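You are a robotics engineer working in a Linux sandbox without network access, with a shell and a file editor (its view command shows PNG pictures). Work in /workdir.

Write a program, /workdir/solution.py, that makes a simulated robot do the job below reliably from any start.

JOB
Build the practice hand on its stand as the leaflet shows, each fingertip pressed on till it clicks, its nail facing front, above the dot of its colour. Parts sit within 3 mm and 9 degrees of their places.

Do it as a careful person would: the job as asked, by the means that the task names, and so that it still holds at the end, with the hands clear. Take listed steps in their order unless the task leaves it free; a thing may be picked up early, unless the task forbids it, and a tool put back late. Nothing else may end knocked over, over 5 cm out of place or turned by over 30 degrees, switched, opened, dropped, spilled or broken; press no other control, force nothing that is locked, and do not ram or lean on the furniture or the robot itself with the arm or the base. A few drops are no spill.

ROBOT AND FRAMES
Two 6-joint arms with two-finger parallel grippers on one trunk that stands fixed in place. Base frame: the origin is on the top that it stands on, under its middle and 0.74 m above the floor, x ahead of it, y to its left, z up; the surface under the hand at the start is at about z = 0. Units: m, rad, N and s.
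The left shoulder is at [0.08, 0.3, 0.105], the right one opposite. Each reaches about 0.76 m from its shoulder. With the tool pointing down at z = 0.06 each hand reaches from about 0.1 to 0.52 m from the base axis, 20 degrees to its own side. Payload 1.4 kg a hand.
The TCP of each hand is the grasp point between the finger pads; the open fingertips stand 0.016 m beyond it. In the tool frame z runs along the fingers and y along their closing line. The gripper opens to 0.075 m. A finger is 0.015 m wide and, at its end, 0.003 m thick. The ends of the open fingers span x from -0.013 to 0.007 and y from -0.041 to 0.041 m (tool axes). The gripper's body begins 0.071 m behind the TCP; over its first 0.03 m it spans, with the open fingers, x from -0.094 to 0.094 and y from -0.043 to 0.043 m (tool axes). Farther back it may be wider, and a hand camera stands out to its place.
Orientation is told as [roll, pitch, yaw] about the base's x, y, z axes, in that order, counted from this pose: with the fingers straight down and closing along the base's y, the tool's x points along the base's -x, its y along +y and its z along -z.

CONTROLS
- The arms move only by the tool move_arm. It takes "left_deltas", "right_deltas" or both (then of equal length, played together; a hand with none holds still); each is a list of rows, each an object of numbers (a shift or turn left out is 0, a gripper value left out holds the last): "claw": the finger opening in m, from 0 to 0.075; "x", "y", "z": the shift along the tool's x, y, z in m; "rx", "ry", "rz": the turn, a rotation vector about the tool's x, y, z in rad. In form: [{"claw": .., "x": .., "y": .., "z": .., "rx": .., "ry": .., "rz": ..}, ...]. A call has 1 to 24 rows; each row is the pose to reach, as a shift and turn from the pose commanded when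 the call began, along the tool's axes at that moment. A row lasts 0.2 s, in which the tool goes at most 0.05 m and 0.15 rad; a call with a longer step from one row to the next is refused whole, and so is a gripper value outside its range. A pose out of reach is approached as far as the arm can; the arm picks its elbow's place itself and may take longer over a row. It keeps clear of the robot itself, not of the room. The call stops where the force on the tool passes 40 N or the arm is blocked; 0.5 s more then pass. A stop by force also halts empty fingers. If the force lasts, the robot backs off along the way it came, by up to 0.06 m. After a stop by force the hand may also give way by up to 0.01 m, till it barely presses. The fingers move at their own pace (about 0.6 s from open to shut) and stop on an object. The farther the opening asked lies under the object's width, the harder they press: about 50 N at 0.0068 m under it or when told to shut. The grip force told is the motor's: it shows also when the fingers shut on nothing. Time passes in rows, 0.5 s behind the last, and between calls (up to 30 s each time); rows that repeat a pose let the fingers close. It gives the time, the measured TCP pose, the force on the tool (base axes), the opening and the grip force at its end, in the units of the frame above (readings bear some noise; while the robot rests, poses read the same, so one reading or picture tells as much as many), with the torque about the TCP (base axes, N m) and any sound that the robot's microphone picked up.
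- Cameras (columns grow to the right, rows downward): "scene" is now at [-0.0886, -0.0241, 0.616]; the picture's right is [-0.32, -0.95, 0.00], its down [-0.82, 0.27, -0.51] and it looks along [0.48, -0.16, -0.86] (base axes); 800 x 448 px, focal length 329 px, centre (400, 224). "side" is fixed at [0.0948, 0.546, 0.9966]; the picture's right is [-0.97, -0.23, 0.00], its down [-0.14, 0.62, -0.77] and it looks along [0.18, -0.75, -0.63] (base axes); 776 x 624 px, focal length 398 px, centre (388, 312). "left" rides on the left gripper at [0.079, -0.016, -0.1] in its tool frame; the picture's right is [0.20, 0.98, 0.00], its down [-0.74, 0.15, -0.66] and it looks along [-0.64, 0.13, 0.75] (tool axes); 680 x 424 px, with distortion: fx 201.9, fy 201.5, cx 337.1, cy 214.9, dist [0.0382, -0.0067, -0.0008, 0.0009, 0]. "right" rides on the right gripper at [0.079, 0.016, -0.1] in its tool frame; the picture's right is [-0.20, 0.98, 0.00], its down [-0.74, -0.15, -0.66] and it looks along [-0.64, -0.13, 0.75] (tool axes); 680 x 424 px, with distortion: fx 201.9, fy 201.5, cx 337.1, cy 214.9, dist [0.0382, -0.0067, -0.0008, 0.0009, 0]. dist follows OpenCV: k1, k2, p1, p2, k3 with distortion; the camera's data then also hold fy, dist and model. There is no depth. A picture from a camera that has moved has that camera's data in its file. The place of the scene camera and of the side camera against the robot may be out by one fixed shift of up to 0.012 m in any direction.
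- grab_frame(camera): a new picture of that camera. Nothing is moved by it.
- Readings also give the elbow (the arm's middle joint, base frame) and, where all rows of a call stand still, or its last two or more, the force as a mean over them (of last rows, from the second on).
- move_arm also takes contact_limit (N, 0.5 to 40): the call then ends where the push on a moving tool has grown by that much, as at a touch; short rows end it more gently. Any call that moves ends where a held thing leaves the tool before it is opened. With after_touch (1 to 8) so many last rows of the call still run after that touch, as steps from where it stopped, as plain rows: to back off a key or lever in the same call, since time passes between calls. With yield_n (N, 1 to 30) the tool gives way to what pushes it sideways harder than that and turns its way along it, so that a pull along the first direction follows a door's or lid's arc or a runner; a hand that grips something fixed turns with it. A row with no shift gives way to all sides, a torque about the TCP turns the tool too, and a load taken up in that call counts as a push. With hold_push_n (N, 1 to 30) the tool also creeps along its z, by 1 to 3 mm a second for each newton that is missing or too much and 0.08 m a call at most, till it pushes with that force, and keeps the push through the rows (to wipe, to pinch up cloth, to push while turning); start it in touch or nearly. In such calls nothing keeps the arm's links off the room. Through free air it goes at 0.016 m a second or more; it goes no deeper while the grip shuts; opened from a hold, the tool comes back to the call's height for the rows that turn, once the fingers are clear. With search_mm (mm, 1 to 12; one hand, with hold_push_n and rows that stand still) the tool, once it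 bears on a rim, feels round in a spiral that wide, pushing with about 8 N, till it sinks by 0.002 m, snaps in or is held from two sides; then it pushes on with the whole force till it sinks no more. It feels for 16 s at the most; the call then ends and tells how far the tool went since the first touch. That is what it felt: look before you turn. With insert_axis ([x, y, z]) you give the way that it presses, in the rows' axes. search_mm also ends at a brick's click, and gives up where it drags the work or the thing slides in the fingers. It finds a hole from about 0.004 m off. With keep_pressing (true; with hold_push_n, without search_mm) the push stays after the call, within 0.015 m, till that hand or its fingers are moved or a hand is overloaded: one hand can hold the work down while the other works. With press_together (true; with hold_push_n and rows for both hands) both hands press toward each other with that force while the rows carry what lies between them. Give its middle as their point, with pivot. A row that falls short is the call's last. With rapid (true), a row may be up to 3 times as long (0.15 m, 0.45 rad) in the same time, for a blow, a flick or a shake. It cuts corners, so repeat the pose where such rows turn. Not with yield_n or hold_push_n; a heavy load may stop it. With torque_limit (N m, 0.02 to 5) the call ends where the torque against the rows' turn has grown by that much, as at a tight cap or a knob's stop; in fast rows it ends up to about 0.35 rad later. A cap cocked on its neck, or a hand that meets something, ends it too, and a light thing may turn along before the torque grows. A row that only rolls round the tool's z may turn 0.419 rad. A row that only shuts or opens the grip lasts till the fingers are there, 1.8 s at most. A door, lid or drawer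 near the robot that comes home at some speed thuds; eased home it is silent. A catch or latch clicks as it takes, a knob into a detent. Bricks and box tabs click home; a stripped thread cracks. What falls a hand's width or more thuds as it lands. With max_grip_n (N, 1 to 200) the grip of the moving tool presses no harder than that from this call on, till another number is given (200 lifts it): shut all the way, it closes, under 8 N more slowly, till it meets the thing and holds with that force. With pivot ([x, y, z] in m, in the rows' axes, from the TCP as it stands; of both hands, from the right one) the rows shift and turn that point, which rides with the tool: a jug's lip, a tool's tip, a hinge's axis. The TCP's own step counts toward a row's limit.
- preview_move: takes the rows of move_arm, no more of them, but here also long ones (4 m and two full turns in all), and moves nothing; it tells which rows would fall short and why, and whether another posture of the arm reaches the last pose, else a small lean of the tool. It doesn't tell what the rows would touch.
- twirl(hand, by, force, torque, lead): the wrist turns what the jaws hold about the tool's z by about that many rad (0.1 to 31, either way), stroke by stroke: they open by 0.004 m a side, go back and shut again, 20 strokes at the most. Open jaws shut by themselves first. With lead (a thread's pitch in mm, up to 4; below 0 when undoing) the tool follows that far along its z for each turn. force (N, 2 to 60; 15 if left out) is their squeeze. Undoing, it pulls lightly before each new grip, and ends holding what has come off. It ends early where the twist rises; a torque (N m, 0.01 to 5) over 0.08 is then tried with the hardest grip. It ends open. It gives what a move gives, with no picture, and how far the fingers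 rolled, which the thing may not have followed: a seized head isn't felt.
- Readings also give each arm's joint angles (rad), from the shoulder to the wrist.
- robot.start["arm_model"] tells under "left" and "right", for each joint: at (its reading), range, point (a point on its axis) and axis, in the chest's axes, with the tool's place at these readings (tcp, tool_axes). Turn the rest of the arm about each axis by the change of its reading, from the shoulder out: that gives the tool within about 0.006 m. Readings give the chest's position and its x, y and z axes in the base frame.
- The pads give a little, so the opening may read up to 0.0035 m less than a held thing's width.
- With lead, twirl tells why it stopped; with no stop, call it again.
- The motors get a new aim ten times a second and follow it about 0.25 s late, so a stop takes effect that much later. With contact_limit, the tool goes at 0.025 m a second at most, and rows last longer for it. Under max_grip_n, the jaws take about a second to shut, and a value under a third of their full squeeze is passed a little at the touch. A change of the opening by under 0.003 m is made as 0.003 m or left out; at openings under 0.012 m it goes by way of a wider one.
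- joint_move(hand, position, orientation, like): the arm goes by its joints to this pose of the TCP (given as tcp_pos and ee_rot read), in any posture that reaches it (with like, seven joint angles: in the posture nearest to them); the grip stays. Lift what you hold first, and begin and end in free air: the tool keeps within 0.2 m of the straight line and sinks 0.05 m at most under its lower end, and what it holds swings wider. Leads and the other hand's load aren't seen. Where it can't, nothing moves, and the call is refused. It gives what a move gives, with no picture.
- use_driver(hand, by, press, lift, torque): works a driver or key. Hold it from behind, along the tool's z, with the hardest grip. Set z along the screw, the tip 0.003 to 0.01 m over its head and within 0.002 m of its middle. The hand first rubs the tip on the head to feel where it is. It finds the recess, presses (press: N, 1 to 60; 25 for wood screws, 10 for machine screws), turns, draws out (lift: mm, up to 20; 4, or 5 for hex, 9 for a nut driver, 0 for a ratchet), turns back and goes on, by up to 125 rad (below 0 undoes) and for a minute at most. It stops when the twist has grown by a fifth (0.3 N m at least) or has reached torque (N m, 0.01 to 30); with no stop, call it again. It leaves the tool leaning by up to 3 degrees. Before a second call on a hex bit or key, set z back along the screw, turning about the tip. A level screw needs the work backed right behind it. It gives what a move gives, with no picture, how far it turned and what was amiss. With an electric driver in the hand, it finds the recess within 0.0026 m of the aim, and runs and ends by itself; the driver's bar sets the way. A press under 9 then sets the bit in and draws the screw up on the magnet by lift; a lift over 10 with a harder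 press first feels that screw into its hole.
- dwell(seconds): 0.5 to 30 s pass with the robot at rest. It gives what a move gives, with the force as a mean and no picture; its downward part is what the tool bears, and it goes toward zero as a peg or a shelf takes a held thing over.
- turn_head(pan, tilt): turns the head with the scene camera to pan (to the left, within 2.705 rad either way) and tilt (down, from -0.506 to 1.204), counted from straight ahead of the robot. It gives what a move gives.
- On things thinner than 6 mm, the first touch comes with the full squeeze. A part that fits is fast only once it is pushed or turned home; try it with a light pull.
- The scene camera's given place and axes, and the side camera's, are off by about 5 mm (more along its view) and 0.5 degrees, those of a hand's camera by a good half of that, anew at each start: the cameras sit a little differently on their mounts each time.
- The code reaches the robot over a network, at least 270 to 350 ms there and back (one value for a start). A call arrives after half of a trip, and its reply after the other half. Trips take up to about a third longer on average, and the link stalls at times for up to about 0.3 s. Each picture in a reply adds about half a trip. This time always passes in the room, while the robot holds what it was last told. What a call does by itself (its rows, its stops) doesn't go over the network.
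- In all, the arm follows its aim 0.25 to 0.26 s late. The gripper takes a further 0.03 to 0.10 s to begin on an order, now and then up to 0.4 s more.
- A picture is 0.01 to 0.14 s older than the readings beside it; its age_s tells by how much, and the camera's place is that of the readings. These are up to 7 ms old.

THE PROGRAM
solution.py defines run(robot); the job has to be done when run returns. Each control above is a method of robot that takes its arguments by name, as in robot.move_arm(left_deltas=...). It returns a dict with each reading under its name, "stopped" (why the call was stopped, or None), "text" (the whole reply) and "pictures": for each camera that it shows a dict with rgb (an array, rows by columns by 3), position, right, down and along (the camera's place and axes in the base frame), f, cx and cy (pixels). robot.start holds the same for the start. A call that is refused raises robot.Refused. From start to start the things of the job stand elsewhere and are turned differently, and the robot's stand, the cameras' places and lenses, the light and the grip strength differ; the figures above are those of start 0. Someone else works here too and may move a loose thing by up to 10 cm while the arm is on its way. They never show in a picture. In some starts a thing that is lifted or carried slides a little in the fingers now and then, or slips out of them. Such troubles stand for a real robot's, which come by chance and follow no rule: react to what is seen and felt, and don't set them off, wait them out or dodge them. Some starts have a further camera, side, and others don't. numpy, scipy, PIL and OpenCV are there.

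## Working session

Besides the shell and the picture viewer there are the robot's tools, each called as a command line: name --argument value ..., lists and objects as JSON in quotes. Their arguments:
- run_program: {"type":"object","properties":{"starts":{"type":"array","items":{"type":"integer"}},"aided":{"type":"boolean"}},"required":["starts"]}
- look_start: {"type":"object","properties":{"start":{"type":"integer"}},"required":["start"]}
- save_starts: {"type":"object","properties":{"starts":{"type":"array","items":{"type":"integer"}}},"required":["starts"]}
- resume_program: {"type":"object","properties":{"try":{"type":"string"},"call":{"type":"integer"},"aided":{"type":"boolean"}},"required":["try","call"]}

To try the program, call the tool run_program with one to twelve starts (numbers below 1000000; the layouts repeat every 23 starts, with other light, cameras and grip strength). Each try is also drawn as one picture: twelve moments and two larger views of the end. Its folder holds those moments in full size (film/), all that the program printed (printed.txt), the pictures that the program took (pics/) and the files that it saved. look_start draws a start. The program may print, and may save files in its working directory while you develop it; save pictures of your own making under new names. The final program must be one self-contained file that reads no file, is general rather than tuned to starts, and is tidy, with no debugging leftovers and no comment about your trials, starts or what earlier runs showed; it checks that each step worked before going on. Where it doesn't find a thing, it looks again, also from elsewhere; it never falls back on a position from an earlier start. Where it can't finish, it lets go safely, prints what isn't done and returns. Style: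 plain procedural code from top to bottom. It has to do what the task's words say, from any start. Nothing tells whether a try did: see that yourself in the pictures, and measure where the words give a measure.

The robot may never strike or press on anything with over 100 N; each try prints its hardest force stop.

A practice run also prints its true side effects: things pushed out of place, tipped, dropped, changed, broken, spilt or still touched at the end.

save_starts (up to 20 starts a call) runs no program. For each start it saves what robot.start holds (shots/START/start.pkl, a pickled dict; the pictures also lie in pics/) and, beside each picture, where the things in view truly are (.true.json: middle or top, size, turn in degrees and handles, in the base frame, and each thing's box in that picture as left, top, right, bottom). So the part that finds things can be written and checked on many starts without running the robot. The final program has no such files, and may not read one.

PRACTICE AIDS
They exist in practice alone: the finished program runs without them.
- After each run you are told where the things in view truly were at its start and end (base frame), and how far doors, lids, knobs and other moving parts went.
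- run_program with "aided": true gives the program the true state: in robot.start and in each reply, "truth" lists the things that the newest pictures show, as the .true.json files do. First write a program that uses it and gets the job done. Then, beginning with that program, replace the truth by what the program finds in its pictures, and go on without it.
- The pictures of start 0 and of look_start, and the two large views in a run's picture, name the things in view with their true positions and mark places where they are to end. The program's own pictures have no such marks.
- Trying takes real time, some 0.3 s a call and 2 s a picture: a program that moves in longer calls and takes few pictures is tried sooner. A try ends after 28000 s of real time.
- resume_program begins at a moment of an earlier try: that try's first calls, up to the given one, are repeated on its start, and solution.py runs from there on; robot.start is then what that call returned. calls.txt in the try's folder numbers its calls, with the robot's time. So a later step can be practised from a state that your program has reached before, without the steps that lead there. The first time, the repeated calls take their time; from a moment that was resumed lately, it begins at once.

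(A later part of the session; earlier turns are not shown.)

```bash
cd /workdir; cat src/a_math.py src/b_arm.py src/c_sight.py
```

```text
"""Build the practice hand on its stand."""
import cv2
import numpy as np
from scipy.sparse.csgraph import dijkstra
from scipy.spatial import ConvexHull
from scipy.spatial.transform import Rotation

MM = 0.001
DEG = np.pi / 180
EX, EY, EZ = np.eye(3)


# ---------------------------------------------------------------- poses

def turn(v):
    return cv2.Rodrigues(np.array(v, float))[0]


def turn_vector(R):
    return Rotation.from_matrix(R).as_rotvec()


def pose(R=None, p=(0, 0, 0)):
    T = np.eye(4)
    if R is not None:
        T[:3, :3] = R
    T[:3, 3] = p
    return T


def shift(x, y, z):
    return pose(p=(x, y, z))


def spin(axis, angle):
    return pose(turn(axis * angle))


def inverse(T):
    return pose(T[:3, :3].T, -T[:3, :3].T @ T[:3, 3])


def carry(T, points):
    return points @ T[:3, :3].T + T[:3, 3]


def nudged(T, d):
    """T shifted by d[:3] and turned by d[3:], both in its own axes."""
    return T @ pose(turn(d[3:]), d[:3])


def offset(A, B):
    """The nudge that takes pose A to pose B."""
    D = inverse(A) @ B
    return np.r_[D[:3, 3], turn_vector(D[:3, :3])]


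def swing(A, B):
    """The matrix that turns a small nudge of pose A into that of pose B, which rides on A."""
    D = inverse(B) @ A
    R = D[:3, :3]
    return np.block([[R, np.cross(np.eye(3), D[:3, 3]) @ R], [np.zeros((3, 3)), R]])


def moved(T, v):
    return pose(T[:3, :3], T[:3, 3] + v)


def norm(v):
    return np.linalg.norm(v, axis=-1)


def unit(v):
    return v / np.maximum(norm(v), 1e-12)[..., None]


# ---------------------------------------------------------------- the arms' geometry

HANDS = ('left', 'right')
SIDE = {'left': 1, 'right': -1}
POINTING_DOWN = np.diag([-1.0, 1, -1])
AXES = (2, 1, 1, 1, 0, 2)
LINKS = np.array([[0, 0, 0.105], [0.02, 0, 0], [0, 0, 0.264], [-0.06, 0, 0.245], [0, 0, 0.0739], [0, 0, 0]])
TCP = shift(0.044, 0, 0.1665)
LOWEST = np.array([-2.58, -1.536, 0.5, -1.536, -1.536, -2.059])
HIGHEST = np.array([2.58, 2.059, 3.054, 1.536, 1.536, 2.059])
MASSES = ((1, [0, 0, 0.13], 1.0), (2, [-0.05, 0, 0.13], 0.9), (3, [0, 0, 0.06], 0.45), (4, [0.04, 0, 0], 0.4), (5, [0, 0, 0.06], 0.8))
FLEX = np.array([0, 0.74, 0.59, 3.8, 10.2, 0]) * 0.001
DROOP = np.array([0, 0.6, 0.4, 1.9, 1.7, 0]) * 0.001
BACKLASH = np.array([2.7, 1.1, 0.1, 0.2, 0.9, 0.3]) * 0.001
STIFFNESS = np.array([80.0, 80, 80, 10, 10, 10])
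FOOT = {hand: shift(0.06, 0.3 * SIDE[hand], 0) for hand in HANDS}
FOOT_LEAN = np.array([5.4, 0.5, -1.5, -1.3, -16.6, 0]) * 0.001
MOUNT = {hand: spin(EZ, (-90 - 11.7 * SIDE[hand]) * DEG) @ spin(EX, 41.06 * DEG) @ spin(EZ, np.pi) for hand in HANDS}
MOUNT = {hand: moved(MOUNT[hand], [0.079, -0.0163 * SIDE[hand], -0.1003]) for hand in HANDS}


def link_frames(foot, q):
    """Poses of the six links, and last of the tool, for joint angles q (..., 6)."""
    frames = [foot]
    for k, axis in enumerate(AXES):
        a, b = (axis + 1) % 3, (axis + 2) % 3
        step = np.tile(shift(*LINKS[k]), q.shape[:-1] + (1, 1))
        step[..., a, a] = step[..., b, b] = np.cos(q[..., k])
        step[..., b, a], step[..., a, b] = np.sin(q[..., k]), -np.sin(q[..., k])
        frames.append(frames[-1] @ step)
    return frames[1:] + [frames[-1] @ TCP]


def forward(foot, q):
    return link_frames(foot, q)[-1]


def backward(foot, T):
    """Joint angles for the tool poses T (..., 4, 4); nan where they are out of reach."""
    T = inverse(foot) @ T @ inverse(TCP)
    x, y, z = np.moveaxis(T[..., :3, 3], -1, 0)
    swivel = np.arctan2(y, x)
    c, s = np.cos(swivel)[..., None], np.sin(swivel)[..., None]
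    out, aside = c * T[..., 0, :3] + s * T[..., 1, :3], c * T[..., 1, :3] - s * T[..., 0, :3]
    pitch = np.arctan2(out[..., 2], T[..., 2, 2]) % (2 * np.pi)
    x = np.hypot(x, y) - LINKS[1, 0] - LINKS[4, 2] * np.sin(pitch)
    z = z - LINKS[0, 2] - LINKS[4, 2] * np.cos(pitch)
    upper, lower = norm(LINKS[2]), norm(LINKS[3])
    bend = (x * x + z * z - upper ** 2 - lower ** 2) / (2 * upper * lower)
    bend = np.arccos(np.where(abs(bend) < 1, bend, np.nan))
    shoulder = np.arctan2(x, z) - np.arctan2(lower * np.sin(bend), upper + lower * np.cos(bend))
    elbow = bend - np.arctan2(LINKS[3, 0], LINKS[3, 2])
    return np.stack([swivel, shoulder, elbow, pitch - shoulder - elbow, -np.arcsin(aside[..., 2].clip(-1, 1)),
                     np.arctan2(aside[..., 0], aside[..., 1])], -1)


def joint_slopes(foot, q, T):
    """The nudge of pose T, which rides on the tool, for a turn of each joint."""
    return np.array([swing(F, T)[:, 3 + axis] for F, axis in zip(link_frames(foot, q), AXES)]).T


def sag(q, effort=0.0):
    """How far the links hang off what their motors read, under their weight and the torques of a push."""
    frames = link_frames(np.eye(4), q)
    load = np.zeros(q.shape) - effort
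    for k, middle, mass in MASSES:
        place = frames[k][..., :3, :3] @ middle + frames[k][..., :3, 3]
        for j in range(1, k + 1):
            load[..., j] += (np.cross(place - frames[j][..., :3, 3], -9.81 * mass * EZ) * frames[j][..., :3, AXES[j]]).sum(-1)
    return FLEX * load + DROOP * np.tanh(load / 0.1)


def read_tool(reading, hand):
    return pose(Rotation.from_euler('xyz', reading[hand + '_ee_rot']).as_matrix() @ POINTING_DOWN, reading[hand + '_tcp_pos'])


def camera_as_told(picture):
    U, _, V = np.linalg.svd(np.c_[picture['right'], picture['down'], picture['along']])
    return pose(U @ V, picture['position'])


# ---------------------------------------------------------------- solids

def ring(z, a, b, r, x=0.0, y=0.0, n=6):
    """A rectangle of half sides a, b with corners rounded by r (mm), at height z."""
    t = np.concatenate([np.linspace(k, k + 1, n + 1) for k in range(4)]) * np.pi / 2
    sx, sy = np.repeat([1, -1, -1, 1], n + 1), np.repeat([1, 1, -1, -1], n + 1)
    return np.c_[x + sx * (a - r) + r * np.cos(t), y + sy * (b - r) + r * np.sin(t), z + 0 * t] * MM


def solid(pieces, marks=()):
    """Convex pieces (colour, points) and marks (colour, colour around it, closed outline, lean).

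    A mark with a lean is an edge of a hole's chamfer, which shows only from its front (1) or its back (-1).
    """
    corners, planes, first, edges, faces, colours = [], [], [], [], [], []
    for colour, points in pieces:
        hull = ConvexHull(points)
        _, keep, face = np.unique(hull.equations.round(5), axis=0, return_index=True, return_inverse=True)
        face = face.ravel() + sum(map(len, planes))
        first.append(sum(map(len, planes)))
        planes.append(hull.equations[keep])
        for k in range(3):
            other = hull.neighbors[:, k]
            real = face < face[other]
            edges.append(np.delete(hull.simplices, k, 1)[real] + sum(map(len, corners)))
            faces.append(np.c_[face, face[other]][real])
            colours += [(colour, -1)] * real.sum()
        corners.append(points)
    bulk = np.vstack(corners)
    planes = np.vstack(planes)
    faces = np.vstack(faces)
    normals = [planes[faces]]
    for colour, around, line, lean in marks:
        up = unit(np.cross(line - line.mean(0), np.roll(line, -1, 0) - line.mean(0)).sum(0))
        k = np.arange(len(line))
        edges.append(np.c_[k, np.roll(k, -1)] + sum(map(len, corners)))
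        inward = np.cross(up, unit(np.roll(line, -1, 0) - line))
        both = np.stack([up + 0 * line, lean * (up + inward) if lean else up + 0 * line], 1)
        normals.append(np.concatenate([both, -(both * line[:, None]).sum(2, keepdims=True)], 2))
        colours += [(colour, around)] * len(line)
        corners.append(line)
    centre = (bulk.min(0) + bulk.max(0)) / 2
    return dict(corners=np.vstack(corners), bulk=bulk, planes=planes, first=np.array(first), edges=np.vstack(edges),
                sides=np.concatenate(normals), edge_colours=np.array(colours), colours=np.array([c for c, _ in pieces]),
                centre=centre, radius=norm(bulk - centre).max())


def cast(shape, eye, rays):
    """Depth at which each ray from eye enters the shape (inf if it misses) and the colour met there."""
    depth, colour = np.full(len(rays), np.inf), np.full(len(rays), -1)
    to = shape['centre'] - eye
    near = np.flatnonzero(norm(np.cross(unit(rays), to)) < shape['radius'])
    if len(near):
        planes = shape['planes'].astype(np.float32)
        slope = rays[near].astype(np.float32) @ planes[:, :3].T
        t = -(planes[:, :3] @ eye + planes[:, 3]).astype(np.float32) / np.where(slope == 0, np.float32(1e-12), slope)
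        enter = np.maximum.reduceat(np.where(slope < 0, t, -np.inf), shape['first'], 1)
        leave = np.minimum.reduceat(np.where(slope >= 0, t, np.inf), shape['first'], 1)
        enter = np.where((enter < leave) & (enter > 0), enter, np.inf)
        depth[near], colour[near] = enter.min(1), shape['colours'][enter.argmin(1)]
    return depth, colour


def cast_all(placed, rays):
    """Depth, colour and number of the nearest of the placed shapes (shape, pose in the camera's frame)."""
    depth, colour, owner = np.full(len(rays), np.inf), np.full(len(rays), -1), np.full(len(rays), -1)
    for k, (shape, T) in enumerate(placed):
        d, c = cast(shape, -T[:3, :3].T @ T[:3, 3], rays @ T[:3, :3])
        nearer = d < depth
        depth[nearer], colour[nearer], owner[nearer] = d[nearer], c[nearer], k
    return depth, colour, owner


def pixels(view, points):
    return points[..., :2] / np.maximum(points[..., 2:], 1e-6) * view['f'] + view['centre']


def rays_at(view, uv):
    return np.concatenate([(uv - view['centre']) / view['f'], np.ones(uv.shape[:-1] + (1,))], -1)


def in_picture(view, uv, border=0):
    h, w = view['valid'].shape
    u, v = np.rint(np.clip(uv, -1, 9999)).astype(int).T
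    inside = (u >= 0) & (u < w) & (v >= 0) & (v < h)
    return inside & (view['valid'][v.clip(0, h - 1), u.clip(0, w - 1)] > border)


def outline(view, placed, k, spacing=3.0):
    """Points on the visible outline and marks of placed shape k, with what lies on either side of them."""
    shape, T = placed[k]
    eye = -T[:3, :3].T @ T[:3, 3]
    facing = shape['sides'][..., :3] @ eye + shape['sides'][..., 3] > 0
    mark = shape['edge_colours'][:, 1] >= 0
    chosen = np.flatnonzero(np.where(mark, facing.all(1), facing[:, 0] != facing[:, 1]))
    a, b = shape['corners'][shape['edges'][chosen].T]
    middle = (a + b) / 2 - eye
    length = np.cumsum(norm(np.cross(b - a, unit(middle))) / np.maximum(norm(middle), 0.04)) * view['f'].mean()
    at = np.arange(spacing / 2, length[-1], spacing) if len(length) else np.zeros(0)
    e = np.searchsorted(length, at)
    start = np.r_[0, length][e]
    part = (at - start) / (length[e] - start)
    local = a[e] + part[:, None] * (b - a)[e]
    point = carry(T, local)
    uv = pixels(view, point)
    keep = (point[:, 2] > 0.02) & in_picture(view, uv, 4)
    e, part, local, point, uv = e[keep], part[keep], local[keep], point[keep], uv[keep]
    along, edge = unit((b - a)[e]), chosen[e]
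    sides = shape['sides'][edge, :, :3]
    outward = np.where(mark[edge, None], np.cross(along, sides[:, 0]), sides.sum(1))
    tangent = unit(pixels(view, carry(T, local + 1e-4 * along)) - uv)
    normal = np.c_[tangent[:, 1], -tangent[:, 0]]
    normal *= np.sign(((pixels(view, carry(T, local + 1e-4 * outward)) - uv) * normal).sum(1))[:, None]
    inner, outer = shape['edge_colours'][edge].T
    depth, colour, owner = cast_all(placed, rays_at(view, np.vstack([uv - normal, uv + 2.5 * normal])))
    n = len(uv)
    own = (owner[:n] == k) & ((colour[:n] == inner) | mark[edge]) & (depth[:n] > point[:, 2] - np.where(mark[edge], 0.006, 0.02))
    free = np.where(mark[edge], (owner[n:] == k) & (depth[n:] > point[:, 2] - 0.006) | (depth[n:] > point[:, 2]),
                    (colour[n:] != inner) & ((depth[n:] > point[:, 2] - 0.002) | (owner[n:] == k)))
    keep = own & free
    found = dict(local=local, uv=uv, normal=normal, inner=inner, outer=np.where(mark[edge], outer, colour[n:]), edge=edge, part=part)
    return {key: value[keep] for key, value in found.items()}


def sample(image, uv):
    uv = uv.astype(np.float32)
    flat = uv.reshape(-1, 2)
    flat = np.pad(flat, ((0, -len(flat) % 1024 + 1024), (0, 0))).reshape(-1, 1024, 2)
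    got = cv2.remap(image, flat, None, cv2.INTER_LINEAR, borderMode=cv2.BORDER_REPLICATE)
    return got.reshape((-1,) + image.shape[2:])[:uv.size // 2].reshape(uv.shape[:-1] + image.shape[2:])


def edge_profiles(view, line, reach):
    """For each outline point, the steps of colour along its normal: their places (px) and how well they suit."""
    steps = np.arange(-reach - 3, reach + 3.25, 0.5)
    uv = line['uv'][:, None] + steps[:, None] * line['normal'][:, None]
    aside = line['normal'][:, None, ::-1] * [0.8, -0.8]
    colour = sum(sample(view['rgb'], uv + k * aside) for k in (-1, 0, 1)) / 3
    like = np.zeros(uv.shape[:2], np.float32)
    for c in np.unique(line['inner']):
        like[line['inner'] == c] = sample(view['like'][c], uv[line['inner'] == c])
    inner, outer = (like[:, :-12] + like[:, 2:-10]) / 2, (like[:, 10:-2] + like[:, 12:]) / 2
    change = unit(colour[:, 10:-2] - colour[:, 2:-10])
    slope = colour[:, 2:] - colour[:, :-2]
    before, here, after = [(slope[:, k:slope.shape[1] - 10 + k] * change).sum(-1) for k in (4, 5, 6)]
    strength = norm(slope)
    peak = (strength[:, 5:-5] >= strength[:, 4:-6]) & (strength[:, 5:-5] > strength[:, 6:-4])
    fine = np.clip((after - before) / np.maximum(2 * (2 * here - before - after), 1e-6), -1, 1)
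    any_step = 0.3 * ((line['inner'] == STEEL) & (line['outer'] != SKIN))[:, None]
    suit = peak * np.clip(inner - outer, any_step, 1) * np.clip(here / 0.04, 0, 1)
    best = np.argsort(-suit, 1)[:, :3]
    return np.take_along_axis(steps[6:-6] + 0.5 * fine, best, 1), np.take_along_axis(suit, best, 1)


def pixel_slopes(view, T, line):
    """How far each outline point moves along its normal (px) as its shape, at T in the camera, is nudged."""
    point = carry(T, line['local'])
    nf = line['normal'] * view['f']
    own = np.c_[nf, -(nf * point[:, :2]).sum(1) / point[:, 2]] / point[:, 2:] @ T[:3, :3]
    return np.c_[own, np.cross(line['local'], own)]
```

```bash
cd /workdir; cat src/d_view.py src/e_shapes.py src/f_track.py
```

```text
# ---------------------------------------------------------------- pictures

SKIN, GREY, PURPLE, WHITE, DARK, RED, PINK, YELLOW, TEAL, BLUE, HOLE, STEEL = range(12)
HUES = {SKIN: (-35, 24, 0.06, 0.16), RED: (7, 17, 0.4, 0.7), PINK: (28, 19, 0.15, 0.35), YELLOW: (-82, 22, 0.25, 0.6),
        TEAL: (178, 25, 0.2, 0.5), BLUE: (127, 25, 0.3, 0.55)}


def ramp(x, low, high):
    return np.clip((x - low) / (high - low), 0, 1)


def table_tint(picture):
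    """The colour cast of a camera, from the bright surfaces in its picture."""
    rgb = picture['rgb'][8:230:4, ::4].reshape(-1, 3) + 4.0
    rgb = rgb[rgb[:, 1] >= np.percentile(rgb[:, 1], 60)]
    return np.median(rgb / rgb[:, 1:2], 0)


def prepare(picture, tint):
    """The picture without distortion and colour cast, with a map of likeness for each colour."""
    f = np.array([picture['f'], picture.get('fy', picture['f'])])
    centre = np.array([picture['cx'], picture['cy']]) - 0.5
    K = np.array([[f[0], 0, centre[0]], [0, f[1], centre[1]], [0, 0, 1]])
    h, w = picture['rgb'].shape[:2]
    u, v = cv2.initUndistortRectifyMap(K, np.array(picture.get('dist', np.zeros(5)), float), None, K, (w, h), cv2.CV_32FC1)
    rgb = cv2.remap((picture['rgb'] + np.float32(4)) / tint.astype(np.float32), u, v, cv2.INTER_CUBIC, borderMode=cv2.BORDER_REPLICATE)
    rgb = np.maximum(rgb, 1) / np.percentile(rgb[:h // 2:3, ::3, 1], 90)
    red, green, blue = np.log(cv2.GaussianBlur(rgb, (0, 0), 0.6)).transpose(2, 0, 1)
    depth, hue = cv2.cartToPolar(red - green, blue - green, angleInDegrees=True)
    like = {c: ramp(abs((hue - middle + 180) % 360 - 180), width, width / 2) * ramp(depth, low, high)
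            for c, (middle, width, low, high) in HUES.items()}
    light = green / 0.25
    like.update({GREY: -light, PURPLE: -light, DARK: -light, HOLE: -light, WHITE: light, STEEL: -like[SKIN]})
    valid = np.minimum(np.minimum(u, w - 1 - u), np.minimum(v - 2, h - 1 - v))
    return dict(rgb=rgb, like=like, valid=valid, f=f, centre=centre, hue=hue, depth=depth)


# ---------------------------------------------------------------- the things of the job (mm)
# A part's origin lies where it rests on its seat; z is up, -y its front, +x the thumb's side.
# A loft is a stack of rounded rectangles, each given as: z, half length, half width, corner radius, x, y.

FINGERS = {'thumb': (30, 10.75), 'index finger': (50, 9.0), 'long finger': (62, 9.0), 'ring finger': (50, 9.0), 'little finger': (34, 8.0)}
TIPS = {'red tip': (RED, 9.6), 'pink tip': (PINK, 8.1), 'yellow tip': (YELLOW, 8.1), 'teal tip': (TEAL, 8.1), 'blue tip': (BLUE, 7.67)}
PLATES = {'stand': 24, 'finger holder': 16, 'palm holder': 20}
SOCKETS = dict(zip(FINGERS, [(61, 0, 50), (33, 0, 82), (11, 0, 82), (-11, 0, 82), (-33, 0, 82)]))
FINGER_GIRTH = [(0, 0.94), (0.1, 0.975), (0.33, 0.942), (0.58, 0.985), (0.85, 0.9), (1, 0.862)]
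OVAL, TIP_Y, PALM_ROUND, WRIST_ROUND = 0.947, 0.0, 0.985, 0.999
TIP_GIRTH = [(0, 0.978), (6, 0.995), (12, 0.993), (18, 0.935), (23, 0.765), (25.5, 0.52), (26.9, 0.11)]
NAIL = [(9, 3.0, -7.9, 0.55), (11, 5.95, -7.75, 1.9), (18, 7.05, -7.7, 3.05), (26, 6.65, -7.3, 2.65), (32, 4.95, -7.0, 1.25), (35, 2.5, -6.7, 0.2), (36, 0.8, -6.8, 0.2)]
WRIST = [(0, 28.8, 19.65), (1.5, 29.9, 20.45), (10.6, 29.15, 19.8), (22.2, 27.8, 18.85), (32.7, 27.6, 17.8), (42, 27.9, 17.0)]
PALM = [(0, 27.6, 16.9, 0), (5.7, 29.6, 16.75, 0.1), (19.2, 35.5, 16.4, 1.6), (40.4, 41.05, 15.6, 0), (61.7, 45.05, 14.9, 0), (79.8, 45.9, 12.9, 0.1), (82, 43.3, 10.7, 0)]
THUMB_BALL = [(8, 9.4, 9.4, 26.0), (17.3, 17.05, 14.9, 33.9), (32, 17.8, 14.0, 51.2), (42.2, 14.8, 12.6, 57.8), (50, 11.1, 10.9, 61.0)]
# Pegs: half length, half width, height; the holes for them are a little wider, and both are chamfered.
WRIST_TENON, PALM_TENON, PEG, STUD = (14.95, 9.95, -16), (13.9, 6.95, -20), (5.15, 4.0, -14), (3.85, 2.9, 9)
HOLE_PLAY, HOLE_CHAMFER, PEG_CHAMFER = 0.33, 1.0, 0.7
# A jaw's cross sections: z, x of its back and front edge, thickness at the back and at the front.
JAW = np.array([(-66, -94, 7, 14, 26), (-49, -94, 6, 12, 26.5), (-36, -65, 6, 9, 20), (-27, -50, 6, 7, 15.5), (-9, -27, 6, 4.5, 6.5), (16, -6.5, 5, 2.8, 2.8)])


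def loft(rows, x=0.0, y=0.0, z=0.0):
    return np.array([(*row, 0, 0)[:6] for row in rows], float) + [z, 0, 0, 0, x, y]


def oblong(z, a, b, x=0.0, y=0.0):
    return ring(z, a, b, 0.3, x, y, n=1)


def peg(size, z=0.0):
    a, b, height = size
    c = np.sign(height) * PEG_CHAMFER
    return STEEL, loft(sorted([(0, a, b, 1.0), (height - c, a, b, 1.0), (height, a - abs(c), b - abs(c), 0.4)]), z=z)


def hole(size, around, x, y, z):
    a, b, facing = size[0] + HOLE_PLAY, size[1] + HOLE_PLAY, 1 if size[2] < 0 else -1
    return [(HOLE, around, oblong(z - facing * HOLE_CHAMFER, a, b, x, y)[::facing], 1),
            (HOLE, around, oblong(z, a + HOLE_CHAMFER, b + HOLE_CHAMFER, x, y)[::facing], -1)]


def built(lofts, marks=(), extra=(), facets=6):
    pieces = [(colour, np.vstack([ring(*row, n=facets if row[3] > 2 else 2) for row in rows[k:k + 2]]))
              for colour, rows in lofts if colour is not None for k in range(len(rows) - 1)]
    shape = solid(pieces + list(extra), marks)
    shape['lofts'] = [rows * MM for _, rows in lofts]
    shape['blur'] = np.diag(np.r_[[0.12 * MM] * 3, [0.15 * MM / shape['radius']] * 3] ** 2)
    return shape


def stand_shape():
    marks = hole(WRIST_TENON, PURPLE, 0, 8, 0) + [(WHITE, PURPLE, oblong(0, 71.1, 12.1, 0, -36), 0)]
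    marks += [(colour, WHITE, ring(0, 8.5, 8.5, 8.5, x, -36), 0) for (colour, _), (x, _, _) in zip(TIPS.values(), SOCKETS.values())]
    return built([(PURPLE, loft([(-22, 75, 55, 12.2), (-1, 75, 55, 12.2), (0, 74, 54, 11.2)]))], marks)


def holder_shape(name, marks):
    return built([(GREY, loft([(0.8 - PLATES[name], 100, 120, 10), (0, 100, 120, 10)]))], marks)


def wrist_shape():
    return built([(SKIN, loft([(z, a, b, b * WRIST_ROUND) for z, a, b in WRIST])), peg(WRIST_TENON)], hole(PALM_TENON, SKIN, 0, 0, 42))


def palm_shape():
    lofts = [(SKIN, loft([(z, a, b, b * PALM_ROUND, x) for z, a, b, x in rows])) for rows in (PALM, THUMB_BALL)]
    return built(lofts + [peg(PALM_TENON)], [mark for at in SOCKETS.values() for mark in hole(PEG, SKIN, *at)])


def finger_shape(length, girth):
    body = loft([(t * length, girth * s, girth * s * OVAL, girth * s * OVAL) for t, s in FINGER_GIRTH])
    return built([(SKIN, body), peg(PEG), peg(STUD, length)], facets=5)


def tip_shape(colour, girth):
    body = loft([(z, 8 * s, 8 * s * OVAL, 8 * s * OVAL, 0, TIP_Y) for z, s in TIP_GIRTH]) * np.r_[1, [girth / 8] * 5]
    t = np.array([-1, -1, -0.67, -0.33, 0, 0.33, 0.67, 1, 1])
    back = np.r_[0.6, np.zeros(7), 0.6]
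    nail = np.vstack([np.c_[t * w * girth / 8, (y + curl * t * t + back) * girth / 8, z + 0 * t] for z, w, y, curl in NAIL]) * MM
    nail_room = loft([(z, w, 0.45 * w, 0.45 * w, 0, y + 0.45 * w) for z, w, y, _ in NAIL]) * np.r_[1, [girth / 8] * 5]
    return built([(SKIN, body), (None, nail_room)], hole(STUD, SKIN, 0, 0, 0), [(colour, nail)], facets=5)


def jaw_shape(side):
    rims = [np.array([(back, 0, z), (front, 0, z), (back, thin, z), (front, thick, z)]) * [MM, side * MM, MM] for z, back, front, thin, thick in JAW]
    return solid([(DARK, np.vstack(rims[k:k + 2])) for k in range(len(rims) - 1)])


SHAPES = {'stand': stand_shape(), 'finger holder': holder_shape('finger holder', []), 'palm holder': holder_shape('palm holder', []),
          'wrist': wrist_shape(), 'palm': palm_shape(), **{name: finger_shape(*size) for name, size in FINGERS.items()},
          **{name: tip_shape(*look) for name, look in TIPS.items()}}
JAWS = {side: jaw_shape(side) for side in (-1, 1)}
GRIPPER = solid([(DARK, np.array([(x, y, z) for x in (-94, 9) for y in (-65, 65) for z in (-61, -200)]) * MM)])

# Each part's place in the finished hand, in the leaflet's order: what it sits on, and where.
SEATS = {'wrist': ('stand', shift(0, 8 * MM, 0)), 'palm': ('wrist', shift(0, 0, 42 * MM)),
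         **{name: ('palm', shift(*np.array(at) * MM)) for name, at in SOCKETS.items()},
         **{tip: (finger, shift(0, 0, FINGERS[finger][0] * MM)) for tip, finger in zip(TIPS, FINGERS)}}
# Where the parts are kept, unless they have been left lying about.
STORES = {'wrist': ('palm holder', shift(0, -55 * MM, 0)), 'palm': ('palm holder', shift(0, 50 * MM, 4 * MM)),
          **{name: ('finger holder', shift(x * MM, 50 * MM, 2 * MM)) for name, x in zip(FINGERS, (-39, 78, 39, -78, 0))},
          **{name: ('finger holder', shift(x * MM, -50 * MM, 0)) for name, x in zip(TIPS, (0, 39, -78, 78, -39))}}


# ---------------------------------------------------------------- what is known, and how well

OFFSETS, FOOTING, MOUNTING, DRIFT = (slice(k, k + 6) for k in range(0, 24, 6))
ARM_DOUBT = np.array([12, 6, 10, 25, 28, 36, 6, 3, 2, 3, 3, 0, 2.5, 1.5, 4, 3, 3, 3, 0.8, 0.7, 0.7, 1.5, 1.5, 1.5]) * 0.001
EDGE_BIAS = 0.25


def doubt(place, angle, tilt=None, height=None):
    """Standard deviations of a pose, from millimetres and degrees."""
    tilt, height = angle if tilt is None else tilt, place if height is None else height
    return np.array([place * MM, place * MM, height * MM, tilt * DEG, tilt * DEG, angle * DEG])


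def new_job(robot):
    job = dict(robot=robot, arms={}, things={}, room=[], random=np.random.default_rng(0), clicks=0)
    for k, hand in enumerate(HANDS):
        job['arms'][hand] = dict(at=slice(24 * k, 24 * k + 24), fix=np.zeros(24), way=np.zeros(6), lag=np.array([-PLAY, PLAY]),
                                 effort=np.zeros(6), aim=None, last_look=None, tints=[], holds=None)
    for k, name in enumerate(SHAPES):
        job['things'][name] = dict(at=slice(48 + 6 * k, 54 + 6 * k), on=None, pose=None)
    job['cov'] = np.diag(np.r_[ARM_DOUBT, ARM_DOUBT, np.zeros(6 * len(SHAPES))] ** 2)
    note(job, robot.start)
    return job


def note(job, reading):
    job['reading'] = reading
    for hand, arm in job['arms'].items():
        arm['read'] = backward(FOOT[hand], read_tool(reading, hand))
        arm['sag'] = sag(arm['read'], arm['effort'])
        arm['gap'] = reading[hand + '_finger_gap']


def foot_of(job, hand):
    return nudged(FOOT[hand], FOOT_LEAN + job['arms'][hand]['fix'][FOOTING])


def misreading(arm):
    return arm['fix'][OFFSETS] + arm['fix'][DRIFT]


def joints_of(job, hand):
    """The angles at which the links truly stand."""
    arm = job['arms'][hand]
    return arm['read'] + arm['sag'] - BACKLASH * arm['way'] + misreading(arm)


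def mount_of(job, hand):
    return nudged(MOUNT[hand], job['arms'][hand]['fix'][MOUNTING])


def where(job, name):
    """The pose of a thing or a tool in the base frame."""
    if name is None:
        return np.eye(4)
    if name in HANDS:
        return forward(foot_of(job, name), joints_of(job, name))
    return where(job, job['things'][name]['on']) @ job['things'][name]['pose']


def slopes_of(job, name, T):
    """How pose T, which rides on a thing or a tool, is nudged by each of the unknowns."""
    slopes = np.zeros((6, len(job['cov'])))
    if name in HANDS:
        foot, own = foot_of(job, name), slopes[:, job['arms'][name]['at']]
        own[:, OFFSETS] = own[:, DRIFT] = joint_slopes(foot, joints_of(job, name), T)
        own[:, FOOTING] = swing(foot, T)
    elif name is not None:
        slopes = slopes_of(job, job['things'][name]['on'], T)
        slopes[:, job['things'][name]['at']] = swing(where(job, name), T)
    return slopes


def slopes_in_camera(job, hand, name):
    T = where(job, name)
    slopes = slopes_of(job, name, T) - slopes_of(job, hand, T)
    slopes[:, job['arms'][hand]['at']][:, MOUNTING] -= swing(where(job, hand) @ mount_of(job, hand), T)
    return slopes


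def put(job, name, on, T, spread):
    """Take a thing to be at T on another one (None: in the base frame), whatever was known of it before."""
    thing = job['things'][name]
    thing.update(on=on, pose=T, seat=T, play=spread)
    job['cov'][thing['at']] = job['cov'][:, thing['at']] = 0
    loosen(job, name, spread)


def loosen(job, name, spread):
    at = job['things'][name]['at']
    job['cov'][at, at] += np.diag(spread ** 2)


def fade(job, at, kept, spread):
    """Keep only a share of what is known of some unknowns; the rest of their spread comes anew."""
    job['cov'][at] *= kept
    job['cov'][:, at] *= kept
    job['cov'][at, at] += np.diag((1 - kept ** 2) * spread ** 2)


def shake(job, name, kept=0.8):
    """A touch may have moved a part within the play of its socket, and also all that it stands on."""
    while name in SEATS and job['things'][name]['seat'] is not None:
        thing = job['things'][name]
        thing['pose'] = nudged(thing['seat'], kept * offset(thing['seat'], thing['pose']))
        fade(job, thing['at'], kept, thing['play'])
        name = thing['on']


def hand_over(job, name, on):
    """From now on the thing rides on another one, or on a tool; it stays where it is."""
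    thing, T = job['things'][name], where(job, name)
    change = np.eye(len(job['cov']))
    change[thing['at']] = slopes_of(job, name, T) - slopes_of(job, on, T)
    job['cov'] = change @ job['cov'] @ change.T
    thing.update(on=on, pose=inverse(where(job, on)) @ T, seat=None)


def known(job):
    return [name for name, thing in job['things'].items() if thing['pose'] is not None]


def snapshot(job):
    return {hand: job['arms'][hand]['fix'] for hand in HANDS}, {name: job['things'][name]['pose'] for name in known(job)}


def restore(job, saved, change):
    for hand, fix in saved[0].items():
        job['arms'][hand]['fix'] = fix + change[job['arms'][hand]['at']]
    for name, T in saved[1].items():
        job['things'][name]['pose'] = nudged(T, change[job['things'][name]['at']])


def scene_in_camera(job, hand):
    """The known things, then the hand's own gripper, each with its pose in the camera's frame."""
    tool = inverse(mount_of(job, hand))
    world = tool @ inverse(where(job, hand))
    jaws = [(JAWS[side], tool @ shift(0, side * job['arms'][hand]['gap'] / 2, 0)) for side in (-1, 1)]
    return [(SHAPES[name], world @ where(job, name)) for name in known(job)] + jaws + [(GRIPPER, tool)]


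def nearest_steps(line, expected, width):
    """Of each outline point's colour steps the one that suits best near the expected place, and its weight."""
    weight = line['suit'] * np.exp(-0.5 * ((line['steps'] - expected[:, None]) / width) ** 2)
    best = weight.argmax(1)[:, None]
    return np.take_along_axis(line['steps'], best, 1)[:, 0], np.take_along_axis(weight, best, 1)[:, 0]


def trace(view, placed, k, width):
    """The outline of placed shape k with the colour steps found near it; None if too little of it shows."""
    shape, T = placed[k]
    size = shape['radius'] / max(norm(carry(T, shape['centre'])), 0.05) * view['f'][0]
    line = outline(view, placed, k, np.clip(size / 14, 1.2, 5) * (1.5 if width > 2 else 1))
    if len(line['uv']) < 8:
        return None
    line['steps'], line['suit'] = edge_profiles(view, line, int(2 * width + 2))
    line['slopes'] = pixel_slopes(view, T, line)
    return line


def fit_round(job, view, slopes, widths, change):
    """One round of matching outlines to a picture: the new change of the unknowns, its gain and the outlines."""
    placed, order = scene_in_camera(job, view['hand']), known(job)
    lines = {name: trace(view, placed, order.index(name), width) for name, width in widths.items()}
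    lines = {name: line for name, line in lines.items() if line is not None}
    if not lines:
        return change, 0 * job['cov'], lines
    A = np.vstack([slopes[name] for name in lines])
    spread, better = job['cov'] @ A.T, change
    for _ in range(3):
        firmness, pull = np.zeros((len(A), len(A))), np.zeros(len(A))
        for k, (name, line) in enumerate(lines.items()):
            J, at = line['slopes'], slice(6 * k, 6 * k + 6)
            step, weight = nearest_steps(line, J @ slopes[name] @ (better - change), widths[name])
            line['weight'], line['support'] = weight, weight.mean()
            weight = weight * ramp(weight.mean(), 0.12, 0.3) / widths[name] ** 2
            unbiased = weight[:, None] * (J - weight @ J / (weight.sum() + EDGE_BIAS ** -2))
            H = unbiased.T @ J
            blur = np.linalg.inv(np.eye(6) + H @ SHAPES[name]['blur'])
            firmness[at, at], pull[at] = blur @ H, blur @ unbiased.T @ step
        gain = spread @ np.linalg.inv(np.eye(len(A)) + firmness @ A @ spread)
        better = gain @ (pull + firmness @ A @ change)
    return better, gain @ firmness @ spread.T, lines


def fit_view(job, view, names=None, tries=1):
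    """Correct what is known by the outlines in a picture; gives the outlines with the support that they found."""
    hand, order = view['hand'], known(job)
    placed, slopes, spreads = scene_in_camera(job, hand), {}, {}
    for name in order if names is None else names:
        shape, T = placed[order.index(name)]
        points = carry(T, shape['bulk'][::5])
        if norm(points).min() < 0.6 and (in_picture(view, pixels(view, points)) & (points[:, 2] > 0.02)).any():
            slopes[name] = slopes_in_camera(job, hand, name)
            spread = np.sqrt(np.diag(slopes[name] @ job['cov'] @ slopes[name].T))
            spreads[name] = norm([spread[:3].max(), spread[3:5].max() * shape['radius'], 0.0008]) / max(norm(points).mean(), 0.08) * view['f'][0]
    saved, results = snapshot(job), []
    rounds = int(np.clip(2.5 + 2 * np.log(max([1, *spreads.values()])), 2, 7))
    for attempt in range(tries):
        change = job['random'].multivariate_normal(np.zeros(len(job['cov'])), job['cov'] * (attempt > 0), method='eigh', check_valid='ignore')
        for k in range(rounds):
            restore(job, saved, change)
            widths = {name: np.clip(1.2 + 1.3 * spread, 0.8, 12) ** (1 - k / (rounds - 1)) * 0.8 ** (k / (rounds - 1)) for name, spread in spreads.items()}
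            change, gained, lines = fit_round(job, view, slopes, widths, change)
        results.append((sum(line['weight'].sum() for line in lines.values()), change, gained, lines))
    _, change, gained, lines = max(results, key=lambda result: result[0])
    restore(job, saved, change)
    job['cov'] = job['cov'] - (gained + gained.T) / 2
    return lines


def take_view(job, hand):
    """A prepared picture of a hand's camera, taken with the arm at rest."""
    arm = job['arms'][hand]
    for _ in range(3):
        picture = job['robot'].grab_frame(camera=hand)['pictures'][hand]
        if norm(offset(read_tool(job['reading'], hand) @ MOUNT[hand], camera_as_told(picture))[3:]) < 0.006:
            break
        note(job, job['robot'].dwell(seconds=0.5))
    arm['tints'].append(table_tint(picture))
    for each in job['arms'].values():
        kept = np.exp(-0.05 - norm(each['read'] - each['last_look']) / 0.4) if each['last_look'] is not None else 0
        fade(job, slice(each['at'].start + DRIFT.start, each['at'].stop), kept, ARM_DOUBT[DRIFT])
        each.update(fix=np.r_[each['fix'][:DRIFT.start], kept * each['fix'][DRIFT]], last_look=each['read'])
    return dict(prepare(picture, np.median(arm['tints'], 0)), hand=hand)


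def look(job, hand, names=None, tries=1):
    view = take_view(job, hand)
    view['lines'] = fit_view(job, view, names, tries)
    view['camera'] = where(job, hand) @ mount_of(job, hand)
    return view
```

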